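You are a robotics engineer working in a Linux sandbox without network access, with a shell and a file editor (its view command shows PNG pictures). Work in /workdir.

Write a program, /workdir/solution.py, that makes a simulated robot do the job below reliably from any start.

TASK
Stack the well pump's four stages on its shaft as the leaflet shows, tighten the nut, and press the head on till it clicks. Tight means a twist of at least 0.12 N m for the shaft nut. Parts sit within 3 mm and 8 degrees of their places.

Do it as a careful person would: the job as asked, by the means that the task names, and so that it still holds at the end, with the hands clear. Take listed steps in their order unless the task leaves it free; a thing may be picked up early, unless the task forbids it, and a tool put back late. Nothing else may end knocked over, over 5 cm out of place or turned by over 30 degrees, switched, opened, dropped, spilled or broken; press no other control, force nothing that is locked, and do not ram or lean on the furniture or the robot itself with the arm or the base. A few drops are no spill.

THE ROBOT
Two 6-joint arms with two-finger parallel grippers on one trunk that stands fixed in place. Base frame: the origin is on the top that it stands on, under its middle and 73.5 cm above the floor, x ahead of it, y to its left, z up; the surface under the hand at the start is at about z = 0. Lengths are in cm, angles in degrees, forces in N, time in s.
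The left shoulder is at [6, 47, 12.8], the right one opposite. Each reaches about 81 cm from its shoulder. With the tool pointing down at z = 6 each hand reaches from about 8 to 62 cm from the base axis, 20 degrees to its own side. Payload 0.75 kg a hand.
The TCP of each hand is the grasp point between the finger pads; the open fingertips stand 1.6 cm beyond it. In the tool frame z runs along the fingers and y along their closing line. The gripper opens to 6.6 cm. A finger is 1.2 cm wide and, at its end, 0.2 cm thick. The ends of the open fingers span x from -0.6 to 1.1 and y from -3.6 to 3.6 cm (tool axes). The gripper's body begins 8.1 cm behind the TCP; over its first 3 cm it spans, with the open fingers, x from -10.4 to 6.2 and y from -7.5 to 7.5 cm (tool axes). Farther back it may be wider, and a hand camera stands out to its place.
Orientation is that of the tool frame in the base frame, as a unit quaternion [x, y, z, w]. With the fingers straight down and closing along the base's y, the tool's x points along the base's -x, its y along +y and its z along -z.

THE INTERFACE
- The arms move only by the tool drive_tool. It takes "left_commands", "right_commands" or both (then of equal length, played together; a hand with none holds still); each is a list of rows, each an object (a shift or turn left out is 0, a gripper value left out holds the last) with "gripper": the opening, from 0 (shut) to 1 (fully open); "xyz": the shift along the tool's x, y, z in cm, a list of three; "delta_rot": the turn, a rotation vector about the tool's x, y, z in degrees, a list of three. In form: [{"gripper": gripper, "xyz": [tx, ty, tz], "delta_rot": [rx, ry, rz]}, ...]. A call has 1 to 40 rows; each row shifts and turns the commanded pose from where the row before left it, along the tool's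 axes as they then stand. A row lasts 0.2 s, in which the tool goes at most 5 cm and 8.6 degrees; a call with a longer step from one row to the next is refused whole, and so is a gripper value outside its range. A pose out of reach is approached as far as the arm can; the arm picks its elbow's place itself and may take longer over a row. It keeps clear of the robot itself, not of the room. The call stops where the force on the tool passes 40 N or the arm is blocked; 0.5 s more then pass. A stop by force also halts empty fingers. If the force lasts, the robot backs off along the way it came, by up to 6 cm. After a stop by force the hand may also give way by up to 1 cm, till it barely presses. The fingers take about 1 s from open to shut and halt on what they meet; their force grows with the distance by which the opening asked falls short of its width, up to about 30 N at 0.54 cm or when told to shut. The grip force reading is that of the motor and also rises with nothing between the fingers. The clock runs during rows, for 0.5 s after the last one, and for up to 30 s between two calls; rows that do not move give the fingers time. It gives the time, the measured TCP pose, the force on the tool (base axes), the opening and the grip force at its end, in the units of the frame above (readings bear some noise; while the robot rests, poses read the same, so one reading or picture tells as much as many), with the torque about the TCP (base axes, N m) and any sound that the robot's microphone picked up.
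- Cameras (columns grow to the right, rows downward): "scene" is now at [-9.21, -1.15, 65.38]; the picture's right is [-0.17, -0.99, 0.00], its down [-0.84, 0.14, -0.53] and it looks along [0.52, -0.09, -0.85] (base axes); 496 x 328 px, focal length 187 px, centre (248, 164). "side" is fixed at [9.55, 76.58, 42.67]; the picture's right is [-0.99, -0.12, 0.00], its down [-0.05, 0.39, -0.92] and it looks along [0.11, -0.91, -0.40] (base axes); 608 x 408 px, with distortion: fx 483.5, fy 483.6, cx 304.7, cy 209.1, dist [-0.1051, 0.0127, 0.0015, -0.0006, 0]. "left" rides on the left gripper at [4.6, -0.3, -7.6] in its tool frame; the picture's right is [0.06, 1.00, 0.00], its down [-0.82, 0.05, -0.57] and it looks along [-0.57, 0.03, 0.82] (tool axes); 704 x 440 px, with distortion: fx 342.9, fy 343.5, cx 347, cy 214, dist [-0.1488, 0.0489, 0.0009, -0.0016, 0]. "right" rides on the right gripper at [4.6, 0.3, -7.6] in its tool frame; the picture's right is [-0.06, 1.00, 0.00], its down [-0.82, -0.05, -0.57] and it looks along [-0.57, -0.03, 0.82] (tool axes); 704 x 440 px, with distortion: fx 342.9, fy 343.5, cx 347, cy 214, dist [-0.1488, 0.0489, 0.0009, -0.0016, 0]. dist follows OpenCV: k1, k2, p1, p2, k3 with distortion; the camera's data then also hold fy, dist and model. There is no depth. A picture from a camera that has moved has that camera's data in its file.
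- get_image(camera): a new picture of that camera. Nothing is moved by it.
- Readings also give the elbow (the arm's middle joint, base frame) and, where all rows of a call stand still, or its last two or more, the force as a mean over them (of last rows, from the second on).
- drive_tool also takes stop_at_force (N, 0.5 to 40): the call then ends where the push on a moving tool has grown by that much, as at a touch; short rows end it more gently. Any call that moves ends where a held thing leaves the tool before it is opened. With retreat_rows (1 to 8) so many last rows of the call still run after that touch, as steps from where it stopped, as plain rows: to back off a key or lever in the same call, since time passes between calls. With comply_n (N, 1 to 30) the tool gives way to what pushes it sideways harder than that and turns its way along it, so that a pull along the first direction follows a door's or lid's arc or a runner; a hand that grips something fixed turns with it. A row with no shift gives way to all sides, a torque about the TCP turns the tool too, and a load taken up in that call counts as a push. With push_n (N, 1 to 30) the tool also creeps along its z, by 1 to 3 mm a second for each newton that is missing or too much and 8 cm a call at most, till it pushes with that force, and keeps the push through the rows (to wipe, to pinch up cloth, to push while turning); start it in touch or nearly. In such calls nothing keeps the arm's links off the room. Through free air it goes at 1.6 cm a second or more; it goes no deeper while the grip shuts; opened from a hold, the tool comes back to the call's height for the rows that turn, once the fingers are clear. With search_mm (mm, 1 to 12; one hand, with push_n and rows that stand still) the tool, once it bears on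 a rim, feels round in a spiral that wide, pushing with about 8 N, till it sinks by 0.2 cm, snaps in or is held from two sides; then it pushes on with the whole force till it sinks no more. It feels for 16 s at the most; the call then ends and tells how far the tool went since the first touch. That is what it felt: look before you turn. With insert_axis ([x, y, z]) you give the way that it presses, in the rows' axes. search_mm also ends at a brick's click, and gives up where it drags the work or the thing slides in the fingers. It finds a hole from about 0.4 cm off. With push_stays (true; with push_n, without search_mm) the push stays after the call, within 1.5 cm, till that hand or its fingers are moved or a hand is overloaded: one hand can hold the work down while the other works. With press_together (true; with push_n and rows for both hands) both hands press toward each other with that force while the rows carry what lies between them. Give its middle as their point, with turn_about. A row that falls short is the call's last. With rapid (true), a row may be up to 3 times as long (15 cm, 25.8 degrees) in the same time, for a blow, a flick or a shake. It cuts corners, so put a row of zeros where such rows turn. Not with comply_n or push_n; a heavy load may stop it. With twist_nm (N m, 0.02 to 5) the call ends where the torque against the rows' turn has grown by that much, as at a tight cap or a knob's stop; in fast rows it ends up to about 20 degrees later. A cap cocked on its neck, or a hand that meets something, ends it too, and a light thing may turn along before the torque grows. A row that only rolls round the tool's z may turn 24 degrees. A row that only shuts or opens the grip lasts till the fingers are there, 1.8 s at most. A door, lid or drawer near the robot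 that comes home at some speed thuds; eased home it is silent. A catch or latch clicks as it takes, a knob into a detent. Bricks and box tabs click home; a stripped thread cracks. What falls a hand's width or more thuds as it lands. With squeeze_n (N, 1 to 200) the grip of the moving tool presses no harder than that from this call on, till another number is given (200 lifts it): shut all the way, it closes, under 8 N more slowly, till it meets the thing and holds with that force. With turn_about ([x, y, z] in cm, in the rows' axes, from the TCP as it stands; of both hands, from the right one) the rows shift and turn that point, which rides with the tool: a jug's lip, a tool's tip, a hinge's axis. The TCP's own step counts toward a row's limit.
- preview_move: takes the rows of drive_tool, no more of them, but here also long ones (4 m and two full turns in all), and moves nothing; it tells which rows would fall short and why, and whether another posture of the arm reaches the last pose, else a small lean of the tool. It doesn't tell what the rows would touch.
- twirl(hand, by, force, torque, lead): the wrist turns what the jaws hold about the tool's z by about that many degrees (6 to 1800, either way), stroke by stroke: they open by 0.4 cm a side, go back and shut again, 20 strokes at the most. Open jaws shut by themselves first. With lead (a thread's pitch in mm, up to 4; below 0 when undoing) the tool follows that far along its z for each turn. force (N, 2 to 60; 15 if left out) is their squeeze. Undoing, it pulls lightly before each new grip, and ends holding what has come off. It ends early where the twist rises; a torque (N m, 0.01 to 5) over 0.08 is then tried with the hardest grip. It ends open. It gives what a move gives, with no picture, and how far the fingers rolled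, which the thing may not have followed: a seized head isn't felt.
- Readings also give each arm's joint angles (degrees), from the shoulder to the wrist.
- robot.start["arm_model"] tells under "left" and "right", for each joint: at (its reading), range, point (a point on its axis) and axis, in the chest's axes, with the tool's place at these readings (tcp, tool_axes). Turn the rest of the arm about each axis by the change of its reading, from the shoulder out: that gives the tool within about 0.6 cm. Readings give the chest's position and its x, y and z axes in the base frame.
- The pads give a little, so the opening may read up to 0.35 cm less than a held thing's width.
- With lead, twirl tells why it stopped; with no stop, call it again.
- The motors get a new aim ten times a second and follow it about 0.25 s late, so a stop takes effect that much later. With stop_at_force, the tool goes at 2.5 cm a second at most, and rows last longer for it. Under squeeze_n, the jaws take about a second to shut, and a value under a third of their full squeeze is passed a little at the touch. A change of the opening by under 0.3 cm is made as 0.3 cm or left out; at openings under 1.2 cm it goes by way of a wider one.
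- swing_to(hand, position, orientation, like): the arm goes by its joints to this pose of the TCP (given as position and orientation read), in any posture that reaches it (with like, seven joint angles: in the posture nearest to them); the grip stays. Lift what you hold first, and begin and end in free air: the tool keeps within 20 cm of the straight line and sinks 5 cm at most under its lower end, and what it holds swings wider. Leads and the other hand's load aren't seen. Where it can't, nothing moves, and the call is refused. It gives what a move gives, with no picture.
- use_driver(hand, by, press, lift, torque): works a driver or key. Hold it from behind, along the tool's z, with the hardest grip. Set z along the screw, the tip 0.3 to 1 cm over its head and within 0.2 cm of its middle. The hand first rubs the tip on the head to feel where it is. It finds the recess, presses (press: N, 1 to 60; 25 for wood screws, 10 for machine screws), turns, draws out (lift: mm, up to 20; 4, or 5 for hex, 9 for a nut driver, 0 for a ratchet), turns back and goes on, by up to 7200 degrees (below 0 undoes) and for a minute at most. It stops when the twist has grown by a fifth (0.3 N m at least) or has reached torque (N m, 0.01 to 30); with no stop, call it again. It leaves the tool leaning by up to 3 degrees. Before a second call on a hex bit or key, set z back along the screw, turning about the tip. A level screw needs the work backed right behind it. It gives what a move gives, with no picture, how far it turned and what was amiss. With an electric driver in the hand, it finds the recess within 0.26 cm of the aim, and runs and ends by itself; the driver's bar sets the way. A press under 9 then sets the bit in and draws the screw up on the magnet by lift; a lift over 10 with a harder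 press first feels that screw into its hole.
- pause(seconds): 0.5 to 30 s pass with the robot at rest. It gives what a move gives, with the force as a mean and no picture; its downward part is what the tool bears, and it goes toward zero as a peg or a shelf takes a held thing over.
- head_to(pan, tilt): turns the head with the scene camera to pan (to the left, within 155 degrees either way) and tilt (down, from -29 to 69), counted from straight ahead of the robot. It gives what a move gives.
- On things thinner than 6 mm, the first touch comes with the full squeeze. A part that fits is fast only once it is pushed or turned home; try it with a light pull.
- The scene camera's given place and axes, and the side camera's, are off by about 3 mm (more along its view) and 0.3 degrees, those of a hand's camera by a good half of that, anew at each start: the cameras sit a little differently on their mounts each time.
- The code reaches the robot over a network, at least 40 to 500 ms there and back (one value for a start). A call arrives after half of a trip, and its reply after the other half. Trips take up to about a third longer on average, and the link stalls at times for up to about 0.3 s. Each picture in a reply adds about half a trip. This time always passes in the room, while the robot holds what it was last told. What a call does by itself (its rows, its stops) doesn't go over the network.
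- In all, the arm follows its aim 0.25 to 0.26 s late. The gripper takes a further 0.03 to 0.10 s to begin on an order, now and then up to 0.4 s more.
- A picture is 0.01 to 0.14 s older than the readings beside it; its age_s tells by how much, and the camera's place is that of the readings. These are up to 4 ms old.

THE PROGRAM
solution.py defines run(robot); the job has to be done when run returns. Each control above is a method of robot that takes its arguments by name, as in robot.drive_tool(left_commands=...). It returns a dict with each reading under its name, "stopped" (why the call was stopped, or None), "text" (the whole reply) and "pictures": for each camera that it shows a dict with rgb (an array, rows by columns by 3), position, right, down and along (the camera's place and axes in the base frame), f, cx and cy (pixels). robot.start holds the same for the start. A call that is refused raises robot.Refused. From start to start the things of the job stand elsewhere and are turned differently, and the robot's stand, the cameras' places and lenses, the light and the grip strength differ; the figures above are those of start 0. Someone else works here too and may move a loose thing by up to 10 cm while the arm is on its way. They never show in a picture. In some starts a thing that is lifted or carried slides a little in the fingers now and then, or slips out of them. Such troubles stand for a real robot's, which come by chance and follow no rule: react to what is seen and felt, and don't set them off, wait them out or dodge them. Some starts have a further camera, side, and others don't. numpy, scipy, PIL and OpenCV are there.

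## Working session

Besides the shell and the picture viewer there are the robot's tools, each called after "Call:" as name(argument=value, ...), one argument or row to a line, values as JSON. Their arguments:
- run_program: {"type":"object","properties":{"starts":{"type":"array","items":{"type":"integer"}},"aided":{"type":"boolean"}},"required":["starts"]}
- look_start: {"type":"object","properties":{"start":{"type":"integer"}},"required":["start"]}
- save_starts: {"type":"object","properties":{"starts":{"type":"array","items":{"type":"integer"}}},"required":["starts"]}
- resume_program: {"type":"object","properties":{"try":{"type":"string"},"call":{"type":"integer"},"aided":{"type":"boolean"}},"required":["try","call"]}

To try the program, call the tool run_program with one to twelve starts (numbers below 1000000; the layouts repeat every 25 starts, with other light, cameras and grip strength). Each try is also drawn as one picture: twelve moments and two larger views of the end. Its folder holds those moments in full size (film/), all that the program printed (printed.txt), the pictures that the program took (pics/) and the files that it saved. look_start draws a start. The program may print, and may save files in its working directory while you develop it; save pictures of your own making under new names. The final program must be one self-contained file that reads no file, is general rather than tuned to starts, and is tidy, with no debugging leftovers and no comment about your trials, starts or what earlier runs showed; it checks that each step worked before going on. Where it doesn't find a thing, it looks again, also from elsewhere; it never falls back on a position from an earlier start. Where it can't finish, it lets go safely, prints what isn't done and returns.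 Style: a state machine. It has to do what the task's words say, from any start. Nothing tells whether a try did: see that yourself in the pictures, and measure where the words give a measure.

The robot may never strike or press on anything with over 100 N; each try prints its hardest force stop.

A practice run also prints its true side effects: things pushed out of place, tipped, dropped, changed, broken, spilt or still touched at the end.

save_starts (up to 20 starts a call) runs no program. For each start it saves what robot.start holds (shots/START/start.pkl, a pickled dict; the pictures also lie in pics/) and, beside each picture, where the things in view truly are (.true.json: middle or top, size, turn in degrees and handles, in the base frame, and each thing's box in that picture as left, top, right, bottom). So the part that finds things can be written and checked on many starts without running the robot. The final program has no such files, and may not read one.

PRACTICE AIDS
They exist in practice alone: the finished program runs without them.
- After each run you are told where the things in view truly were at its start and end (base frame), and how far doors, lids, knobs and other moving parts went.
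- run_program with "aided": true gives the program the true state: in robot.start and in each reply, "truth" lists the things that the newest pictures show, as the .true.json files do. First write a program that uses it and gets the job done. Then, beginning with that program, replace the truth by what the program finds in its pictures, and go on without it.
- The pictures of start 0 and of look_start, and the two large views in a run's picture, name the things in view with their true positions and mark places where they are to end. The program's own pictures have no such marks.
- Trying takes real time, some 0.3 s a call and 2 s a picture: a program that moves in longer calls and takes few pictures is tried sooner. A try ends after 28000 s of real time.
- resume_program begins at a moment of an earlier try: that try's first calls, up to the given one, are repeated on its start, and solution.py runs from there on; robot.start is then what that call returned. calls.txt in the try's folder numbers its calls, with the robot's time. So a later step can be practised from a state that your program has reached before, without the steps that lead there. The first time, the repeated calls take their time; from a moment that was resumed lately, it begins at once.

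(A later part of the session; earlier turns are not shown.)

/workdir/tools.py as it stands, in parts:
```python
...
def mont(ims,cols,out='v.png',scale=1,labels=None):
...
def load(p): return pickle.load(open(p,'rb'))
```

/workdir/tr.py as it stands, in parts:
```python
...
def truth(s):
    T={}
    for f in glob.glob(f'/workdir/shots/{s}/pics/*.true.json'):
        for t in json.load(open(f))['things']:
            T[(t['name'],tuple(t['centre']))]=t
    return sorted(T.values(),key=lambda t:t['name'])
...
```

```bash
cd /workdir && cat src/10_basics.py src/20_view.py
```

```text
"""Builds the four-stage well pump: stacks the parts, tightens the nut, presses the head on.

Lengths are in cm and angles in radians unless a name says otherwise.  The world frame is the
base frame as tied to the pump: each arm is calibrated against the pump with its own camera.
"""
from dataclasses import dataclass, field

import cv2
import numpy as np
from scipy.spatial.transform import Rotation

DEG = np.pi / 180
UP = np.array([0.0, 0.0, 1.0])


class Trouble(Exception):
    """A step did not work."""


# ---------------------------------------------------------------- geometry

def vec(*values):
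    return np.array(values, float)


def unit(v):
    return v / np.maximum(np.linalg.norm(v, axis=-1, keepdims=True), 1e-12)


def dist(a, b):
    return float(np.linalg.norm(np.subtract(a, b)))


def wrap(angle, period=2 * np.pi):
    return (angle + period / 2) % period - period / 2


def rot_x(a):
    return np.array([[1, 0, 0], [0, np.cos(a), -np.sin(a)], [0, np.sin(a), np.cos(a)]])


def rot_y(a):
    return np.array([[np.cos(a), 0, np.sin(a)], [0, 1, 0], [-np.sin(a), 0, np.cos(a)]])


def rot_z(a):
    return np.array([[np.cos(a), -np.sin(a), 0], [np.sin(a), np.cos(a), 0], [0, 0, 1]])


def rot(v):
    return cv2.Rodrigues(np.asarray(v, float))[0]


def rot_vector(R):
    return Rotation.from_matrix(R).as_rotvec()


def turn_onto(a, b):
    """The least rotation that takes direction a to direction b."""
    axis = np.cross(a, b)
    return rot(unit(axis) * np.arctan2(np.linalg.norm(axis), a @ b))


def heading_of(v):
    return float(np.arctan2(v[1], v[0]))


def hand_axes(heading, tilt):
    """Tool axes with the fingers pointing down and leaning by `tilt` toward `heading`."""
    return rot_z(heading) @ rot_y(np.pi - tilt)


@dataclass
class Pose:
    p: np.ndarray
    R: np.ndarray = field(default_factory=lambda: np.eye(3))

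    def __mul__(self, other):
        return Pose(self.p + self.R @ other.p, self.R @ other.R)

    def __call__(self, points):
        return np.asarray(points, float) @ self.R.T + self.p

    @property
    def inverse(self):
        return Pose(-self.R.T @ self.p, self.R.T)

    @property
    def axis(self):
        return self.R[:, 2]

    def shifted(self, by):
        return Pose(self.p + by, self.R)

    def nudged(self, x):
        """Shifted by x[:3] and turned by x[3:6], both in the axes of the outer frame."""
        return Pose(self.p + x[:3], rot(x[3:6]) @ self.R)

    def offset_from(self, other):
        return np.r_[self.p - other.p, rot_vector(self.R @ other.R.T)]


def jacobian(function, x, step=1e-5):
    y = function(x)
    return y, np.stack([(function(x + step * e) - y) / step for e in np.eye(len(x))], -1)


# Outlines are arrays [n, 2, 3]: a point on an edge and a second one just along that edge.

def arc(radius, z, count=36, middle=0.0, span=2 * np.pi, centre=(0, 0)):
    a = middle + span * ((np.arange(count) + 0.5) / count - 0.5)
    a = np.stack([a, a + 0.01], 1)
    return np.stack([centre[0] + radius * np.cos(a), centre[1] + radius * np.sin(a), z + 0 * a], -1)


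def line(a, b, count=12):
    t = (np.arange(count) + 0.5) / count
    return np.asarray(a, float) + np.stack([t, t + 1e-3], 1)[..., None] * np.subtract(b, a)


def hexagon(flats, z, count=6):
    """A hexagon with a corner on the x axis; the ends of its sides are left out."""
    c = [rot_z(k * 60 * DEG) @ vec(flats / np.sqrt(3), 0, z) for k in range(7)]
    return np.concatenate([line(0.9 * a + 0.1 * b, 0.1 * a + 0.9 * b, count) for a, b in zip(c, c[1:])])


def flanks(radius, low, high, eye, count=8):
    """The two straight sides of a cylinder round the z axis, as seen from `eye`."""
    spread = np.arccos(min(radius / max(np.hypot(*eye[:2]), 1e-6), 1))
    feet = [rot_z(heading_of(eye) + s * spread) @ vec(radius, 0, 0) for s in (-1, 1)]
    return np.concatenate([line(f + low * UP, f + high * UP, count) for f in feet])


def behind_cylinder(points, eye, radius, low, high):
    """Which points a cylinder round the z axis hides from `eye`."""
    ray = eye - points
    a = np.maximum((ray[:, :2] ** 2).sum(1), 1e-9)
    b = (ray[:, :2] * points[:, :2]).sum(1) / a
    root = b * b - ((points[:, :2] ** 2).sum(1) - radius ** 2) / a
    half = np.sqrt(np.maximum(root, 0))
    caps = (vec(low, high)[:, None] - points[:, 2]) / np.where(np.abs(ray[:, 2]) < 1e-6, 1e-6, ray[:, 2])
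    enter = np.maximum(np.maximum(-b - half, caps.min(0)), 0.01)
    return (root > 0) & (enter < np.minimum(np.minimum(-b + half, caps.max(0)), 1))


# ---------------------------------------------------------------- pictures

@dataclass
class Fit:
    x: np.ndarray
    information: np.ndarray
    support: float          # share of the visible outline that lies on an edge
    seen: int               # number of outline points in view


class View:
    """A picture with its lens and its camera's pose; measures outlines against its edges."""

    def __init__(self, picture, pose=None):
        self.rgb = np.asarray(picture["rgb"])
        self.focal = vec(picture["f"], picture.get("fy", picture["f"]))
        self.centre = vec(picture["cx"], picture["cy"])
        self.lens = np.asarray(picture.get("dist", np.zeros(5)), float)
        axes = np.array([picture["right"], picture["down"], picture["along"]], float).T
        self.pose = pose or Pose(np.array(picture["position"], float), axes)
        self.open = np.zeros(self.rgb.shape[:2], np.float32)
        self.open[3:-3, 3:-3] = 1
        light = self.rgb.astype(np.float32)
        self.tone = np.sqrt(light * (0.65 / np.percentile(light.max(2), 90)))
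        self.slopes = {}

    def pixels(self, points):
        """Pixels of points given in the camera's frame."""
        depth = np.maximum(points[..., 2], 1e-3)
        x, y = np.clip(points[..., 0] / depth, -2, 2), np.clip(points[..., 1] / depth, -2, 2)
        k, rr = self.lens, x * x + y * y
        gain = 1 + rr * (k[0] + rr * (k[1] + rr * k[4]))
        return np.stack([x * gain + 2 * k[2] * x * y + k[3] * (rr + 2 * x * x),
                         y * gain + k[2] * (rr + 2 * y * y) + 2 * k[3] * x * y], -1) * self.focal + self.centre

    def project(self, points):
        return self.pixels(self.pose.inverse(points))

    def ground(self, pixels, z):
        """The world points at height z that these pixels show."""
        matrix = np.array([[self.focal[0], 0, self.centre[0]], [0, self.focal[1], self.centre[1]], [0, 0, 1]])
        flat = cv2.undistortPoints(np.reshape(pixels, (-1, 1, 2)).astype(float), matrix, self.lens)[:, 0]
        rays = np.c_[flat, np.ones(len(flat))] @ self.pose.R.T
        return self.pose.p + rays * ((z - self.pose.p[2]) / np.minimum(rays[:, 2:], -1e-3))

    @staticmethod
    def sample(image, pixels):
        shape = pixels.shape[:-1]
        where = pixels.reshape(shape[0], -1, 2).astype(np.float32)
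        return cv2.remap(image, where, None, cv2.INTER_LINEAR).reshape(shape + image.shape[2:])

    def shows(self, pixels):
        return self.sample(self.open, pixels) > 0.99

    def slope(self, pixels, blur):
        if blur not in self.slopes:
            soft = cv2.GaussianBlur(self.tone, (0, 0), blur)
            self.slopes[blur] = [cv2.Scharr(soft, -1, i, 1 - i) * (np.hypot(blur, 1) / 40) for i in (1, 0)]
        return [self.sample(g, pixels) for g in self.slopes[blur]]

    @staticmethod
    def normals(pixels):
        return unit(pixels[..., 1, :] - pixels[..., 0, :])[..., ::-1] * vec(1, -1)

    def match(self, outlines, blur=1.5, scale=0.02):
        """How well each of many outlines [m, n, 2, 3] (camera frame) lies along edges, 0 to 1."""
        scores = []
        for first in range(0, len(outlines), 2000):
            pixels = self.pixels(outlines[first:first + 2000].astype(np.float32))
            n, at = self.normals(pixels).astype(np.float32), pixels[..., 0, :]
            gx, gy = self.slope(at, blur)
            across = np.linalg.norm(gx * n[..., :1] + gy * n[..., 1:], axis=-1)
            along = np.linalg.norm(gx * n[..., 1:] - gy * n[..., :1], axis=-1)
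            visible = self.shows(at)
            value = np.maximum(across - along, 0) / (across + scale) * visible
            scores.append(value.sum(1) / np.maximum(visible.sum(1), 0.6 * visible.shape[1]))
        return np.concatenate(scores)

    def nearest_edges(self, at, n, reach):
        """Distance along n to the best edge within reach, and that edge's strength."""
        t = np.arange(-reach - 1, reach + 1.01, 0.5)
        gx, gy = self.slope(at[:, None] + t[:, None] * n[:, None], 0.7)
        s = np.linalg.norm(gx * n[:, None, :1] + gy * n[:, None, 1:], axis=-1)
        peaks = np.zeros_like(s)
        peaks[:, 2:-2] = s[:, 2:-2] * (s[:, 2:-2] >= s[:, 1:-3]) * (s[:, 2:-2] > s[:, 3:-1])
        best = np.clip(np.argmax(peaks * np.exp(-(t / reach) ** 2), 1), 2, len(t) - 3)
        rows = np.arange(len(at))
        a, b, c = s[rows, best - 2], s[rows, best], s[rows, best + 2]
        return t[best] + np.clip(0.5 * (a - c) / np.minimum(a - 2 * b + c, -1e-6), -0.5, 0.5), peaks[rows, best]

    def fit(self, outline, x, spread, reaches=(4, 3, 2, 2, 1.5), faint=0.01):
        """Moves outline(x) (camera frame) onto the edges; x is expected within `spread` of zero."""
        x, prior = np.array(x, float), np.diag(np.asarray(spread, float) ** -2)
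        for reach in reaches:
            pixels = self.pixels(outline(x))
            at, n = pixels[:, 0], self.normals(pixels)
            visible = self.shows(at)
            gap, strength = self.nearest_edges(at, n, reach)
            _, J = jacobian(lambda z: (self.pixels(outline(z)[:, 0]) * n).sum(1), x)
            trust = visible * (strength > faint) * strength / (strength + faint) / 0.5 ** 2
            step = np.zeros(len(x))
            for width in (reach / 2, reach / 4, reach / 4):
                weight = trust / (1 + ((gap - J @ step) / width) ** 2) ** 1.5
                information = J.T @ (J * weight[:, None])
                step = np.linalg.solve(information + prior, J.T @ (weight * gap) - prior @ x)
            x += step
        hits = (trust > 0) & (np.abs(gap - J @ step) < 0.7)
        return Fit(x, information, hits.sum() / max(visible.sum(), 1), int(visible.sum()))
```

```bash
cd /workdir && cat src/30_arm.py src/40_pump.py
```

```text
# ---------------------------------------------------------------- arms

UPPER_ARM, FOREARM, HAND = 30.585, 30.0, 19.97
UPPER_ARM_LEAN = 11.227 * DEG
STRETCH = 59.7                  # farthest that the wrist is taken from the shoulder
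JAW = 6.6                       # widest opening
TOOL_IN_WRIST = np.array([[0.0, 0, 1], [0, 1, 0], [-1, 0, 0]])
LIMITS = DEG * np.array([[-170, -95, 12, -160, 10, -165], [170, 66, 168, 160, 121, 165]])
SAG = DEG * vec(0, -0.55, -0.4, 0, 0, 0)
# A finger in the tool frame, y counted from its inner face: the two corners of its end,
# a point up its far edge and two points on its outer contour.
FINGER = np.array([[0.757, 0, 1.6], [-0.138, 0, 1.6], [-1.789, 0.458, -2.899],
                   [0.853, 0.276, 1.495], [1.561, 1.753, -2.0]])
CAMERA_IN_TOOL = {"left": Pose(vec(4.65, -0.30, -7.62), rot(DEG * vec(-28.1, -26.42, 83.6))),
                  "right": Pose(vec(4.61, 0.31, -7.58), rot(DEG * vec(-26.9, -28.5, 90.2)))}
# Expected size of an arm's errors: joint zeros, shift of the arm, shift and turn of its camera.
ERROR_SPREAD = np.r_[DEG * vec(2, 0.5, 0.5, 3, 3, 3), [1.2] * 3, [0.16] * 3, [0.16 * DEG] * 3]


def finger_points(opening, side):
    return (FINGER + vec(0, opening / 2, 0)) * vec(1, side, 1)


class Arm:
    """Kinematics, calibration and motion of one arm.

    Joint vectors are the motors' angles, signed alike for both arms; poses are true poses.
    """

    def __init__(self, robot, side):
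        self.robot, self.side = robot, side
        model = robot.start["arm_model"][side]
        self.sign = np.sign(model["axis"][0][2])
        self.shoulder = np.add(model["point"][1], robot.start["chest position"]).round(1)
        self.errors = np.zeros(len(ERROR_SPREAD))
        self.sightings = []
        self.finger_fit = None
        self.read(robot.start)
        self.aim = self.joints.copy()       # where the motors are told to be
        self.lag = SAG.copy()               # by how much the aim has to lead the joints

    # -- kinematics

    def chain(self, q):
        """Elbow, wrist and tool pose of an arm without errors."""
        base = rot_z(q[0])
        elbow = self.shoulder + base @ rot_y(q[1] + UPPER_ARM_LEAN) @ (UPPER_ARM * UP)
        fore = base @ rot_y(q[1] + q[2] - np.pi / 2)
        wrist = elbow + FOREARM * fore[:, 0]
        R = fore @ rot_x(q[3]) @ rot_y(q[4]) @ rot_x(q[5]) @ TOOL_IN_WRIST
        return elbow, wrist, Pose(wrist + HAND * R[:, 2], R)

    def tool_at(self, q, errors=None):
        errors = self.errors if errors is None else errors
        return self.chain(q + errors[:6])[2].shifted(errors[6:9])

    def camera_mount(self, errors=None):
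        return CAMERA_IN_TOOL[self.side].nudged((self.errors if errors is None else errors)[9:])

    def camera_at(self, q, errors=None):
        return self.tool_at(q, errors) * self.camera_mount(errors)

    def solve(self, pose, spare=0.0):
        """Joints that bring the tool to a pose, or None."""
        wrist = pose.p - self.errors[6:9] - HAND * pose.axis - self.shoulder
        reach = np.linalg.norm(wrist)
        if not 8 < reach < STRETCH - spare:
            return None
        lean = np.arctan2(np.hypot(*wrist[:2]), wrist[2])
        inner = np.arccos((reach ** 2 + UPPER_ARM ** 2 - FOREARM ** 2) / (2 * reach * UPPER_ARM))
        bend = np.arccos((reach ** 2 - UPPER_ARM ** 2 - FOREARM ** 2) / (2 * UPPER_ARM * FOREARM))
        q = [heading_of(wrist), lean - inner - UPPER_ARM_LEAN, bend + UPPER_ARM_LEAN]
        M = (rot_z(q[0]) @ rot_y(q[1] + q[2] - np.pi / 2)).T @ pose.R @ TOOL_IN_WRIST.T
        q += [np.arctan2(M[1, 0], -M[2, 0]), np.arccos(np.clip(M[0, 0], -1, 1)), np.arctan2(M[0, 1], M[0, 2])]
        q = np.array(q) - self.errors[:6]
        return q if np.all((LIMITS[0] < q) & (q < LIMITS[1])) else None

    def bearing(self, point):
        return heading_of(np.subtract(point[:2], self.shoulder[:2]))

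    @property
    def tool(self):
        return self.tool_at(self.joints)

    # -- readings

    def read(self, reply):
        """Takes in a reply; the finer pose reading sharpens the rounded joint angles."""
        self.reply = reply
        q = DEG * np.array(reply[self.side + "_joint angles"])[[0, 1, 3, 4, 5, 6]]
        q[[0, 3, 5]] *= self.sign
        told = Pose(np.array(reply[self.side + "_position"], float),
                    Rotation.from_quat(reply[self.side + "_orientation"]).as_matrix())
        scale = np.r_[[0.008] * 3, [0.0007] * 3]
        miss, J = jacobian(lambda z: self.chain(z)[2].offset_from(told) / scale, q)
        self.joints = q - np.linalg.solve(J.T @ J + np.eye(6) / 0.0006 ** 2, J.T @ miss)
        self.opening = reply[self.side + "_gripper_width"]
        return reply

    def look(self):
        """A picture from the hand's camera with the fingers masked out."""
        reply = self.robot.get_image(camera=self.side)
        if self.side + "_position" in reply:
            self.read(reply)
        view = View(reply["pictures"][self.side], self.camera_at(self.joints))
        view.joints, view.opening = self.joints.copy(), self.opening
        if self.finger_fit:
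            self.mask_fingers(view)
        return view

    def mask_fingers(self, view):
        height, width = view.open.shape
        for side in (-1, 1):
            near, far, up, tip, back = finger_points(view.opening, side)
            contour = np.r_[np.linspace(back, tip, 6), [near], np.linspace(far, far + 1.4 * (up - far), 8)]
            pixels = view.pixels(self.camera_mount().inverse(contour))
            rim = width * (0.5 + side)
            shape = np.r_[[[rim, pixels[0, 1]]], pixels, [[pixels[-1, 0], height], [rim, height]]].round()
            cv2.fillPoly(view.open, [shape.astype(np.int32)], 0)
            cv2.polylines(view.open, [shape.astype(np.int32)], True, 0, 7)
        if view.opening < 4.5:
            view.open[int(0.8 * height):] = 0

    # -- calibration

    def find_fingers(self, view):
        """Measures where the camera sits on the hand from the edges of the fingers."""
        edges = []
        for side in (-1, 1):
            near, far, up, tip, back = finger_points(view.opening, side)
            for a, b, count in ((near, far, 12), (far, up, 20), (tip, back, 16)):
                edges.append(line(a + 0.15 * unit(b - a), b - 0.1 * unit(b - a), count))
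        edges, mount = np.concatenate(edges), CAMERA_IN_TOOL[self.side]
        steps = np.linspace(-0.5, 0.5, 11)
        shifts = np.stack(np.meshgrid(steps, steps, steps), -1).reshape(-1, 3)
        best = shifts[np.argmax(view.match(mount.inverse(edges - shifts[:, None, None]), 2.5, 0.1))]
        fit = view.fit(lambda x: mount.nudged(x).inverse(edges), np.r_[best, 0, 0, 0], ERROR_SPREAD[9:],
                       (6, 4, 3, 2, 2), faint=0.03)
        if fit.support > 0.7:
            self.finger_fit = fit
            self.errors[9:] = fit.x
            view.pose = self.camera_at(view.joints)
            self.mask_fingers(view)

    def learn(self, view, camera, information):
        """Adds a measured camera pose and fits the arm's errors to all measured so far."""
        own_error = np.diag(np.r_[[0.025] * 3, [0.04 * DEG] * 3] ** 2)
        weight = np.linalg.inv(np.linalg.inv(information + 1e-4 * np.eye(6)) + own_error)
        self.sightings = self.sightings[:10] + self.sightings[10:][-9:] + [(view.joints, camera, weight)]
        for _ in range(3):
            H, b = np.diag(ERROR_SPREAD ** -2), -self.errors / ERROR_SPREAD ** 2
            H[9:, 9:] += self.finger_fit.information
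            b[9:] += self.finger_fit.information @ (self.finger_fit.x - self.errors[9:])
            terms = [(*jacobian(lambda e: self.camera_at(q, e).offset_from(seen), self.errors), w)
                     for q, seen, w in self.sightings]
            step = np.zeros(len(b))
            for limit in (1e9, 100, 30):
                trust = [1 / (1 + (m + J @ step) @ w @ (m + J @ step) / limit) for m, J, w in terms]
                step = np.linalg.solve(H + sum(t * J.T @ w @ J for t, (m, J, w) in zip(trust, terms)),
                                       b - sum(t * J.T @ w @ m for t, (m, J, w) in zip(trust, terms)))
            self.errors = self.errors + step
            if np.abs(step / ERROR_SPREAD).max() < 0.2:
                break

    # -- motion

    def drive(self, aims, jaws=None, **options):
        """Plays joint aims, one a row.  `jaws` is one opening in cm, or one for each row."""
        jaws = jaws if np.ndim(jaws) else [jaws] * len(aims)
        for first in range(0, len(aims), 40):
            rows, last = [], self.chain(self.aim)[2]
            for aim, opening in zip(aims[first:first + 40], jaws[first:first + 40]):
                pose = self.chain(aim)[2]
                step = last.inverse * pose
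                rows.append({"xyz": step.p.round(5).tolist(),
                             "delta_rot": (rot_vector(step.R) / DEG).round(5).tolist()})
                if opening is not None:
                    rows[-1]["gripper"] = float(np.clip(opening / JAW, 0, 1))
                last = pose
            self.read(self.robot.drive_tool(**{self.side + "_commands": rows}, **options))
            self.aim = aim.copy()
            if self.reply["stopped"]:
                self.rest()
                raise Trouble(f"the {self.side} arm was stopped: {self.reply['stopped']}")
        return self.reply

    def rest(self):
        """Sets the aim to where the arm is, so that both sides agree on it again."""
        aim = self.joints + SAG
        pose = self.chain(aim)[2]
        try:
            self.read(self.robot.swing_to(hand=self.side, position=pose.p.tolist(),
                                          orientation=Rotation.from_matrix(pose.R).as_quat().tolist()))
            self.aim = aim
        except self.robot.Refused:
            self.aim = self.joints.copy()
        self.lag = SAG.copy()

    def rows_along(self, aims, pace):
        """Row-sized steps through joint aims, easing in and out; pace 1 is the fastest."""
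        fine = np.concatenate([np.linspace(a, b, 9)[1:] for a, b in zip([self.aim] + aims, aims)])
        fine = np.r_[[self.aim], fine]
        poses = [self.chain(q)[2] for q in fine]
        moves = np.array([b.offset_from(a) for a, b in zip(poses, poses[1:])])
        cost = np.max([np.linalg.norm(moves[:, :3], axis=1) / 4.2, np.linalg.norm(moves[:, 3:], axis=1) / (7.6 * DEG),
                       np.abs(np.diff(fine, axis=0)).max(1) / (11 * DEG)], 0) / pace
        along = np.r_[0, np.cumsum(cost + 1e-9)]
        speeds = np.ones(int(along[-1]) + 1)
        if along[-1] > 1:
            speeds = np.r_[0.4, speeds, 0.5, 0.15]
        marks = np.cumsum(speeds) / speeds.sum() * along[-1]
        return list(np.stack([np.interp(marks, along, column) for column in fine.T], 1))

    def travel(self, path, pace=1.0, jaws=None, still=1):
        """Moves through joint waypoints."""
        self.lag = SAG.copy()
        rows = self.rows_along([q + self.lag for q in path], pace)
        return self.drive(rows + [rows[-1]] * still, jaws)

    def glide(self, pose, pace=0.3, jaws=None, still=0):
        """Moves straight to a pose, leading the joints as in the last move."""
        start = self.tool_at(self.aim - self.lag)
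        move = pose.offset_from(start)
        count = int(np.linalg.norm(move[:3]) / 1.5 + np.linalg.norm(move[3:]) / (6 * DEG)) + 1
        path = [self.solve(start.nudged(move * (k + 1) / count), spare=-0.6) for k in range(count)]
        if any(q is None for q in path):
            raise Trouble(f"a pose is out of the {self.side} arm's reach")
        rows = self.rows_along([q + self.lag for q in path], pace)
        return self.drive(rows + [rows[-1]] * still, jaws)

    def trim(self):
        """Learns the lead that the joints need in free air, to cancel it in the next move."""
        self.lag = np.clip(self.aim - self.joints, -2.5 * DEG, 2.5 * DEG)

    def set_jaws(self, opening, still=0, **options):
        return self.drive([self.aim] * (1 + still), opening, **options)


# ---------------------------------------------------------------- the pump and the bench

TRAY_TOP = 1.2
PLATE, PLATE_TOP = vec(5.5, 7.0), 2.62          # half sizes
BOLT, BOLT_TOP = vec(4.29, 5.8), 3.08
BARREL, BASE_SHOULDER = 3.0, 5.55               # radius of the stack and where it begins
HEX_TOP, SHAFT_TOP = 16.8, 18.55
CORNERS = np.array([[1, 1], [-1, 1], [-1, -1], [1, -1]])


def slab_outline(half, low, high, eye, count):
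    """Contour of a flat box: of each side the lower edge if the eye faces it, else the upper."""
    sides = []
    for a, b in zip(CORNERS, np.roll(CORNERS, -1, 0)):
        out = (a + b) / 2
        z = low if out @ eye[:2] > np.abs(out) @ half else high
        a, b = np.r_[a * half, z], np.r_[b * half, z]
        sides.append(line(0.96 * a + 0.04 * b, 0.04 * a + 0.96 * b, count))
    return np.concatenate(sides)


class Pump:
    """The pump's base: the landmark that ties both arms to one frame."""

    def __init__(self, pose):
        self.pose = pose
        self.shoulder = BASE_SHOULDER       # height of the barrel's rim so far
        self.tip_bare = True

    def at(self, z):
        return self.pose.p + z * UP

    def outline(self, camera):
        eye = self.pose.inverse(camera.p)
        away = heading_of(-eye)
        edges = np.concatenate([slab_outline(PLATE, TRAY_TOP, PLATE_TOP, eye, 20)]
                               + [arc(0.37, BOLT_TOP, 8, away, 4.4, BOLT * c) for c in CORNERS])
        edges = edges[~behind_cylinder(edges[:, 0], eye, BARREL + 0.3, 0, self.shoulder + 1.8)]
        edges = np.r_[edges, arc(BARREL - 0.01, self.shoulder, 32, away, 3.8)]
        edges = edges[~behind_cylinder(edges[:, 0], eye, 0.9, 0, SHAFT_TOP + 0.3)]
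        if self.tip_bare:
            edges = np.r_[edges, self.tip_outline(eye)]
        return self.pose(edges)

    @staticmethod
    def tip_outline(eye):
        return np.r_[arc(0.33, SHAFT_TOP, 14, heading_of(-eye), 2.4), flanks(0.4, SHAFT_TOP - 1.3, SHAFT_TOP - 0.15, eye)]

    def sight(self, arm, view, doubt):
        """Measures the camera's pose against the pump, looking `doubt` radians round the expected one."""
        camera, x = view.pose, np.zeros(6)
        edges = self.outline(camera)
        if view.shows(view.project(edges[:, 0])).sum() < 50:
            return False
        if doubt > 0.5 * DEG:
            steps, rolls = np.arange(-doubt, doubt, 0.5 * DEG), np.linspace(-doubt, doubt, 5) * 0.7
            turns = np.stack(np.meshgrid(steps, steps, rolls), -1).reshape(-1, 3)
            local = camera.inverse(edges[::2])
            scores = view.match(np.einsum("pkj,nji->npki", local, Rotation.from_rotvec(turns).as_matrix()), 2.5, 0.04)
            x[3:] = camera.R @ turns[np.argmax(scores)]
        spread = np.r_[[doubt * 12] * 3, [doubt] * 3]
        fit = view.fit(lambda z: camera.nudged(z).inverse(edges), x, spread,
                       (7, 5, 4, 3, 2, 2, 1.5) if doubt > 0.5 * DEG else (3, 2, 2, 1.5))
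        view.fit_of_pump = fit
        if fit.support < 0.6 or fit.seen < 50:
            return False
        view.pose = camera.nudged(fit.x)
        anchored = np.linalg.solve(fit.information + 1e-4 * np.eye(6), fit.x / spread ** 2)
        arm.learn(view, camera.nudged(fit.x + anchored), fit.information)
        return True


@dataclass
class Bench:
    """The tray that the pump is bolted to, and the leaflet that leans back behind it."""
    tray: Pose
    half: np.ndarray

    def inside(self, point):
        """How far a point lies within the tray's edges; negative if off the tray."""
        return float(np.min(self.half - np.abs(self.tray.inverse(point)[:2])))

    def floor(self, point):
        return TRAY_TOP if self.inside(point) > 0 else 0.0


def find_bench(view):
    """The tray and the pump in a scene picture, or None."""
    cell, xs, ys = 0.25, np.arange(8, 64, 0.25), np.arange(-75, 75, 0.25)
    grid = np.stack([*np.meshgrid(xs, ys), np.full((len(ys), len(xs)), TRAY_TOP)], -1)
    top = view.sample(view.rgb, view.project(grid)).astype(np.float32)
    red, blue = top[..., 0], top[..., 2]
    wood = cv2.morphologyEx(((red > 1.35 * blue) & (red > 60)).astype(np.uint8), cv2.MORPH_OPEN, np.ones((13, 13)))
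    count, labels, stats, _ = cv2.connectedComponentsWithStats(wood)
    if count < 2:
        return None
    wood = labels == 1 + np.argmax(stats[1:, cv2.CC_STAT_AREA])
    box = cv2.boxPoints(cv2.minAreaRect(grid[wood][:, :2].astype(np.float32))).astype(float)
    yaw = wrap(heading_of(box[1] - box[0]), np.pi / 2)
    tray = Pose(np.r_[box.mean(0), 0], rot_z(yaw))
    bench = Bench(tray, np.abs(tray.inverse(np.c_[box, np.zeros(4)])[0, :2]))
    on_tray = np.all(np.abs(tray.inverse(grid)[..., :2]) < bench.half - 1, -1)
    dark = (on_tray & (red < 1.15 * blue) & (red < 0.5 * np.median(red[wood]))).astype(np.float32)
    share = cv2.blur(dark, tuple((2 * PLATE / cell).astype(int)))
    if share.max() < 0.4 or bench.half.prod() < 300:
        return None
    guess = Pose(grid.reshape(-1, 3)[np.argmax(share)] * vec(1, 1, 0), tray.R)
    edges = slab_outline(PLATE, TRAY_TOP, PLATE_TOP, guess.inverse(view.pose.p), 16)
    steps = np.arange(-3.5, 3.6, 0.25)
    shifts = np.stack(np.meshgrid(steps, steps, [0]), -1).reshape(-1, 3)
    guess = guess.shifted(shifts[np.argmax(view.match(view.pose.inverse(guess(edges) + shifts[:, None, None]), 1, 0.1))])

    def placed(x):
        return guess.nudged(vec(x[0], x[1], 0, 0, 0, x[2]))
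    fit = view.fit(lambda x: view.pose.inverse(placed(x)(edges)), np.zeros(3), (1, 1, 0.1), (2, 1.5, 1.5))
    return (bench, Pump(placed(fit.x))) if fit.support > 0.6 else None
```

View /workdir/start0/pics/000_scene.png

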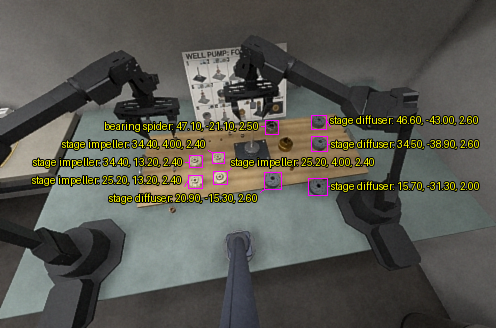

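View /workdir/start0/pics/000_side.png

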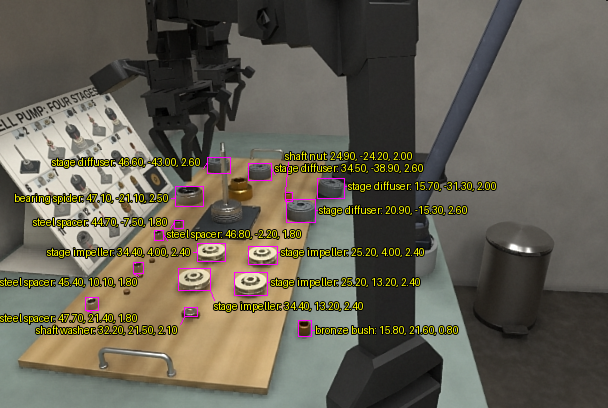

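```bash
cd /workdir && cat tr.py tools.py vis0.py dev/base.py dev/e3.py; python3 -c "
from tr import *
t=truth(0)
for k,v in (t.items() if isinstance(t,dict) else enumerate(t)): print(k,v)
"; ls runs/004_start0 runs/004_start0/pics | head -60
```

```text
import json,glob,sys
def truth(s):
    T={}
    for f in glob.glob(f'/workdir/shots/{s}/pics/*.true.json'):
        for t in json.load(open(f))['things']:
            T[(t['name'],tuple(t['centre']))]=t
    return sorted(T.values(),key=lambda t:t['name'])
if __name__=='__main__':
    for s in sys.argv[1:]:
        print(s)
        for t in truth(s): print({k:v for k,v in t.items() if k!='box'})
import cv2,numpy as np,pickle
def mont(ims,cols,out='v.png',scale=1,labels=None):
    h=max(i.shape[0] for i in ims); w=max(i.shape[1] for i in ims)
    rows=(len(ims)+cols-1)//cols
    H,W=int(h*scale),int(w*scale)
    M=np.zeros((rows*H,cols*W,3),np.uint8)
    for k,i in enumerate(ims):
        if i.ndim==2: i=np.dstack([i]*3)
        i=np.clip(i,0,255).astype(np.uint8)
        j=cv2.resize(i,(int(i.shape[1]*scale),int(i.shape[0]*scale)),interpolation=cv2.INTER_CUBIC if scale>1 else cv2.INTER_AREA)
        if labels: cv2.putText(j,str(labels[k]),(3,14),0,0.5,(255,255,0),1)
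        M[k//cols*H:k//cols*H+j.shape[0],k%cols*W:k%cols*W+j.shape[1]]=j
    cv2.imwrite('/workdir/'+out,M[...,::-1])
def load(p): return pickle.load(open(p,'rb'))
import numpy as np, cv2
from scipy.spatial.transform import Rotation as Rot
def rv(v): return Rot.from_rotvec(v).as_matrix()
class View:
    def __init__(s,pic):
        s.pic=pic; s.rgb=pic['rgb']; s.f=np.array([pic['f'],pic.get('fy',pic['f'])]); s.c=np.array([pic['cx'],pic['cy']]); s.k=np.array(pic.get('dist',np.zeros(5)),float)
        s.R=np.array([pic['right'],pic['down'],pic['along']]).T; s.p=np.array(pic['position'],float)
        g=cv2.GaussianBlur(np.sqrt(s.rgb.astype(np.float32)/255),(0,0),0.7)
        gx=cv2.Scharr(g,-1,1,0)/32; gy=cv2.Scharr(g,-1,0,1)/32
        s.G=np.dstack([gx,gy])
    def pix(s,C):
        x=C[...,0]/C[...,2]; y=C[...,1]/C[...,2]; r=x*x+y*y; k=s.k
        g=1+r*(k[0]+r*(k[1]+r*k[4]))
        return np.stack([x*g+2*k[2]*x*y+k[3]*(r+2*x*x),y*g+k[2]*(r+2*y*y)+2*k[3]*x*y],-1)*s.f+s.c
    def proj(s,X,R=None,p=None):
        return s.pix((np.asarray(X,float)-(s.p if p is None else p))@(s.R if R is None else R))
    def strength(s,uv,n):
        sh=uv.shape[:-1]; m=uv.reshape(sh[0],-1,2).astype(np.float32)
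        a=cv2.remap(s.G[...,:3].copy(),m,None,cv2.INTER_LINEAR).reshape(sh+(3,)); b=cv2.remap(s.G[...,3:].copy(),m,None,cv2.INTER_LINEAR).reshape(sh+(3,))
        return np.linalg.norm(a*n[...,:1]+b*n[...,1:],axis=-1)
    def snap(s,uv,n,w):
        t=np.arange(-w-1,w+1.01,0.5)
        S=s.strength(uv[:,None]+t[None,:,None]*n[:,None],n[:,None]+0*t[None,:,None])
        pk=np.zeros_like(S); pk[:,2:-2]=S[:,2:-2]*(S[:,2:-2]>=S[:,1:-3])*(S[:,2:-2]>S[:,3:-1])
        i=np.clip(np.argmax(pk*np.exp(-t**2/(2*(0.7*w)**2)),1),2,len(t)-3); r=np.arange(len(i))
        a,b,c=S[r,i-2],S[r,i],S[r,i+2]
        d=t[i]+np.clip(0.5*(a-c)/np.minimum(a-2*b+c,-1e-6),-.5,.5)
        return d,pk[r,i]
def circle(c,r,n=48,a0=0,a1=360):
    a=np.radians(np.linspace(a0,a1,n,endpoint=False)); u=np.stack([np.cos(a),np.sin(a),0*a],1); t=np.stack([-np.sin(a),np.cos(a),0*a],1)
    return np.stack([np.array(c)+r*u,np.array(c)+r*u+0.01*t],1)
def seg(a,b,n=20):
    a=np.array(a,float);b=np.array(b,float); t=((np.arange(n)+.5)/n)[:,None]; P=a+(b-a)*t
    return np.stack([P,P+0.01*(b-a)/np.linalg.norm(b-a)],1)
def draw(v,uv,scale=3,box=None):
    im=v.rgb
    if box is None: box=(0,0,im.shape[1],im.shape[0])
    im=cv2.resize(im[box[1]:box[3],box[0]:box[2]],None,fx=scale,fy=scale,interpolation=cv2.INTER_CUBIC)
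    for p in (uv-box[:2]+.5)*scale-.5:
        if np.all(np.abs(p)<1e4): cv2.circle(im,(int(p[0]*16),int(p[1]*16)),10,(255,0,0),-1,cv2.LINE_AA,4)
    return im
import numpy as np, cv2, pickle, time, os
from scipy.spatial.transform import Rotation as Rot
VERB=False
DOWN=np.array([[-1,0,0],[0,1,0],[0,0,-1.]])
def rz(d): return Rot.from_euler('z',d,degrees=True).as_matrix()
def ry(d): return Rot.from_euler('y',d,degrees=True).as_matrix()
def rx(d): return Rot.from_euler('x',d,degrees=True).as_matrix()
class Arm:
    def __init__(s,robot,side):
        s.robot=robot; s.side=side; s.take(robot.start); s.cp=s.p.copy(); s.cR=s.R.copy()
    def take(s,r):
        s.r=r; s.p=np.array(r[s.side+'_position'],float); s.R=Rot.from_quat(r[s.side+'_orientation']).as_matrix()
        s.F=np.array(r[s.side+'_ft_force']); s.w=r[s.side+'_gripper_width']
    def rows(s,p,R,step=3,turn=8,grip=None,still=0):
        p=np.array(p,float)
        rv=Rot.from_matrix(s.cR.T@R).as_rotvec(degrees=True)
        n=int(max(1,np.ceil(np.linalg.norm(p-s.cp)/step),np.ceil(np.linalg.norm(rv)/turn)))
        out=[]; C=s.cR.copy()
        for i in range(n):
            row={'xyz':(C.T@(p-s.cp)/n).tolist(),'delta_rot':(rv/n).tolist()}
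            if grip is not None: row['gripper']=grip
            out.append(row); C=C@Rot.from_rotvec(rv/n,degrees=True).as_matrix()
        s.cp=p; s.cR=R.copy()
        return out+[{'xyz':[0,0,0]}]*still
    def go(s,p,R=None,step=3,turn=8,grip=None,still=0,**k):
        R=s.cR if R is None else R
        rows=s.rows(p,R,step,turn,grip,still)
        r=s.robot.drive_tool(**{s.side+'_commands':rows},**k); s.take(r)
        if VERB: print(s.side,'t',r['t'],'cmd',np.round(s.cp,2),'err',np.round(s.p-s.cp,2),'rot',np.round(Rot.from_matrix(s.R@s.cR.T).as_rotvec(degrees=True),2),'F',s.F,'w',s.w,r['stopped'],list(r.get('pictures',{})))
        return r
LOG=[]; MOV=[]
def shot(robot,A,name):
    r=robot.get_image(camera=A.side)
    LOG.append(dict(name=name,side=A.side,r={k:v for k,v in A.r.items() if k not in('pictures','text')},pic=r['pictures'][A.side],cp=A.cp.copy(),cR=A.cR.copy()))
def reach(A,p,R):
    sh=np.array([6,47 if A.side=='left' else -47,12.8])
    return np.linalg.norm(np.array(p)-20*R[:,2]-sh)<59.3
def mv(A,p,R,**k):
    n=max(np.linalg.norm(np.array(p)-A.cp)/3,np.linalg.norm(Rot.from_matrix(A.cR.T@R).as_rotvec(degrees=True))/8)
    A.go(p,R,**k)
    MOV.append(dict(side=A.side,r={k:v for k,v in A.r.items() if k not in('pictures','text')},cp=A.cp.copy(),cR=A.cR.copy()))
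def run(robot):
    rng=np.random.default_rng(1)
    T=robot.start['truth']; T=T['things'] if isinstance(T,dict) else T
    y0=min(t['centre'][1] for t in T if t['name']=='stage impeller')-14
    R=Arm(robot,'right'); L=Arm(robot,'left')
    for A,sg in ((R,-1),(L,1)):
        mv(A,[A.cp[0],A.cp[1]+sg*3,26],DOWN); mv(A,[30,sg*45,26],DOWN)
    for A,sg in ((R,-1),(L,1)):
        n=0
        while n<26:
            p=np.array([rng.uniform(22,42),y0+rng.uniform(-22,26),26.]); low=rng.uniform()<.5 and abs(p[1]-y0)>19
            rad=np.degrees(np.arctan2(p[1]-sg*47,p[0]-6)); yaw=rad+rng.uniform(-60,60); t=rng.uniform(0,40)
            Q=rz(yaw)@DOWN@ry(-t)
            aim=p+Q@np.array([-.25,0,.97])*24
            if not(reach(A,p,Q) and 22<aim[0]<44 and -14<aim[1]-y0<26): continue
            mv(A,p,Q,still=2); shot(robot,A,'hi'); n+=1
        if sg==1:
            for k in range(8):
                p=np.array([rng.uniform(24,36),y0+rng.uniform(22,28),26.]); Q=rz(rng.uniform(-80,-20))@DOWN@ry(-rng.uniform(0,30))
                if k==0: mv(A,p,Q)
                p[2]=rng.uniform(8,14); mv(A,p,Q,still=2); shot(robot,A,'lo')
            p=A.cp.copy(); Q=A.cR.copy()
            for d in [(.1,0,0)]*8+[(-.1,0,0)]*14+[(0,0,.2)]*8+[(0,0,-.2)]*12:
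                p=p+d; mv(A,p,Q)
            for k in range(4): mv(A,p,Q,still=8)
            mv(A,[p[0],p[1],26],Q)
        mv(A,[30,sg*45,26],DOWN)
    pickle.dump((LOG,MOV,y0,T,{k:v for k,v in robot.start.items() if k!='pictures'}),open('log.pkl','wb'))
0 {'name': 'bearing spider', 'centre': [47.1, -21.1, 2.5], 'size': [6.0, 6.0, 2.6], 'yaw': -9.0, 'tilt': 0, 'foot_top_z': [1.2, 3.8]}
1 {'name': 'bronze bush', 'centre': [15.8, 21.6, 0.8], 'size': [1.8, 1.8, 1.6], 'yaw': -61.0, 'tilt': 0, 'foot_top_z': [0.0, 1.6]}
2 {'name': 'shaft nut', 'centre': [24.9, -24.2, 2.0], 'size': [1.5, 1.7, 1.6], 'yaw': -24.0, 'tilt': 0, 'foot_top_z': [1.2, 2.8]}
3 {'name': 'shaft washer', 'centre': [32.2, 21.5, 2.1], 'size': [1.8, 1.8, 0.2], 'yaw': -90.0, 'tilt': 0, 'foot_top_z': [2.0, 2.2], 'box': [361, 76, 383, 99]}
4 {'name': 'stage diffuser', 'centre': [15.7, -31.3, 2.0], 'size': [6.0, 6.0, 2.8], 'yaw': 87.0, 'tilt': 12, 'foot_top_z': [0.0, 4.0]}
5 {'name': 'stage diffuser', 'centre': [20.9, -15.3, 2.6], 'size': [6.0, 6.0, 2.8], 'yaw': -47.0, 'tilt': 0, 'foot_top_z': [1.2, 4.0]}
6 {'name': 'stage diffuser', 'centre': [34.5, -38.9, 2.6], 'size': [6.0, 6.0, 2.8], 'yaw': -98.0, 'tilt': 0, 'foot_top_z': [1.2, 4.0]}
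7 {'name': 'stage diffuser', 'centre': [46.6, -43.0, 2.6], 'size': [6.0, 6.0, 2.8], 'yaw': 53.0, 'tilt': 0, 'foot_top_z': [1.2, 4.0]}
8 {'name': 'stage impeller', 'centre': [25.2, 4.0, 2.4], 'size': [5.0, 5.0, 1.2], 'yaw': -90.0, 'tilt': 0, 'foot_top_z': [1.8, 3.0], 'box': [104, -20, 180, 22]}
9 {'name': 'stage impeller', 'centre': [25.2, 13.2, 2.4], 'size': [5.0, 5.0, 1.2], 'yaw': -78.0, 'tilt': 0, 'foot_top_z': [1.8, 3.0], 'box': [231, -25, 304, 24]}
10 {'name': 'stage impeller', 'centre': [34.4, 4.0, 2.4], 'size': [5.0, 5.0, 1.2], 'yaw': -66.0, 'tilt': 0, 'foot_top_z': [1.8, 3.0], 'box': [129, 73, 195, 137]}
11 {'name': 'stage impeller', 'centre': [34.4, 13.2, 2.4], 'size': [5.0, 5.0, 1.2], 'yaw': -54.0, 'tilt': 0, 'foot_top_z': [1.8, 3.0], 'box': [239, 77, 303, 140]}
12 {'name': 'steel spacer', 'centre': [46.8, -2.2, 1.8], 'size': [1.6, 1.6, 1.2], 'yaw': -55.0, 'tilt': 0, 'foot_top_z': [1.2, 2.4]}
13 {'name': 'steel spacer', 'centre': [45.4, 10.1, 1.8], 'size': [1.6, 1.6, 1.2], 'yaw': -84.0, 'tilt': 0, 'foot_top_z': [1.2, 2.4], 'box': [235, 207, 254, 227]}
14 {'name': 'steel spacer', 'centre': [44.7, -7.5, 1.8], 'size': [1.6, 1.6, 1.2], 'yaw': 57.0, 'tilt': 0, 'foot_top_z': [1.2, 2.4]}
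15 {'name': 'steel spacer', 'centre': [47.7, 21.4, 1.8], 'size': [1.6, 1.6, 1.2], 'yaw': 51.0, 'tilt': 0, 'foot_top_z': [1.2, 2.4], 'box': [347, 230, 364, 248]}
runs/004_start0:
calls.txt
film
film.png
log.pkl
pics
printed.txt
solution.py

runs/004_start0/pics:
000_left.json
000_left.png
000_right.json
000_right.png
000_scene.json
000_scene.png
000_side.json
000_side.png
003_right.json
003_right.png
006_right.json
006_right.png
008_right.json
008_right.png
011_right.json
011_right.png
013_right.json
013_right.png
016_right.json
016_right.png
018_right.json
018_right.png
020_right.json
020_right.png
022_right.json
022_right.png
028_right.json
028_right.png
030_right.json
030_right.png
035_right.json
035_right.png
037_right.json
037_right.png
042_right.json
042_right.png
044_right.json
044_right.png
049_right.json
049_right.png
051_right.json
051_right.png
056_right.json
056_right.png
058_right.json
058_right.png
064_left.json
064_left.png
067_left.json
067_left.png
```

```bash
cd /workdir && python3 -c "
from tools import *
L=load('runs/004_start0/log.pkl')
for i,l in enumerate(L): print(i,l['name'],l['side'],l['r'][l['side']+'_position'])
ims=[l['pic']['rgb'][60:360,150:550] for l in L[9:33]]
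mont(ims,5,labels=[f'{i+9} '+l['name'] for i,l in enumerate(L[9:33])])
"
```

```text
0 shaft right [34.31, -10.04, 24.13]
1 shaft right [34.38, -9.85, 21.63]
2 shaft right [36.0, -11.75, 21.33]
3 shaft right [34.29, -12.05, 21.29]
4 shaft right [32.82, -10.85, 21.5]
5 shaft right [32.97, -11.04, 21.58]
6 shaft right [29.94, -14.95, 19.72]
7 shaft right [29.87, -15.05, 16.65]
8 shaft right [29.97, -15.06, 12.52]
9 head right [34.86, -25.62, 10.3]
10 head right [36.65, -25.74, 8.96]
11 spider right [47.04, -21.08, 8.8]
12 spider right [49.0, -21.31, 7.34]
13 diff right [34.52, -38.95, 8.26]
14 diff right [35.93, -38.89, 6.92]
15 nut right [24.85, -24.04, 6.51]
16 nut right [26.38, -24.33, 5.15]
17 diffT right [15.81, -30.87, 8.34]
18 diffT right [17.56, -31.22, 7.16]
19 imp left [34.46, 12.91, 7.65]
20 imp left [36.16, 13.37, 6.1]
21 washer left [32.35, 21.17, 6.71]
22 washer left [34.09, 21.58, 5.21]
23 spacer left [47.85, 21.2, 6.5]
24 spacer left [49.45, 21.19, 5.11]
25 bush left [15.97, 21.2, 5.84]
26 bush left [17.67, 21.68, 4.63]
27 grip left [29.7, 19.79, 13.92]
28 grip left [29.7, 19.79, 13.97]
29 grip left [29.76, 19.67, 13.98]
30 grip left [29.76, 19.67, 13.98]
31 grip left [29.77, 19.66, 13.98]
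32 grip left [29.77, 19.66, 13.98]
```

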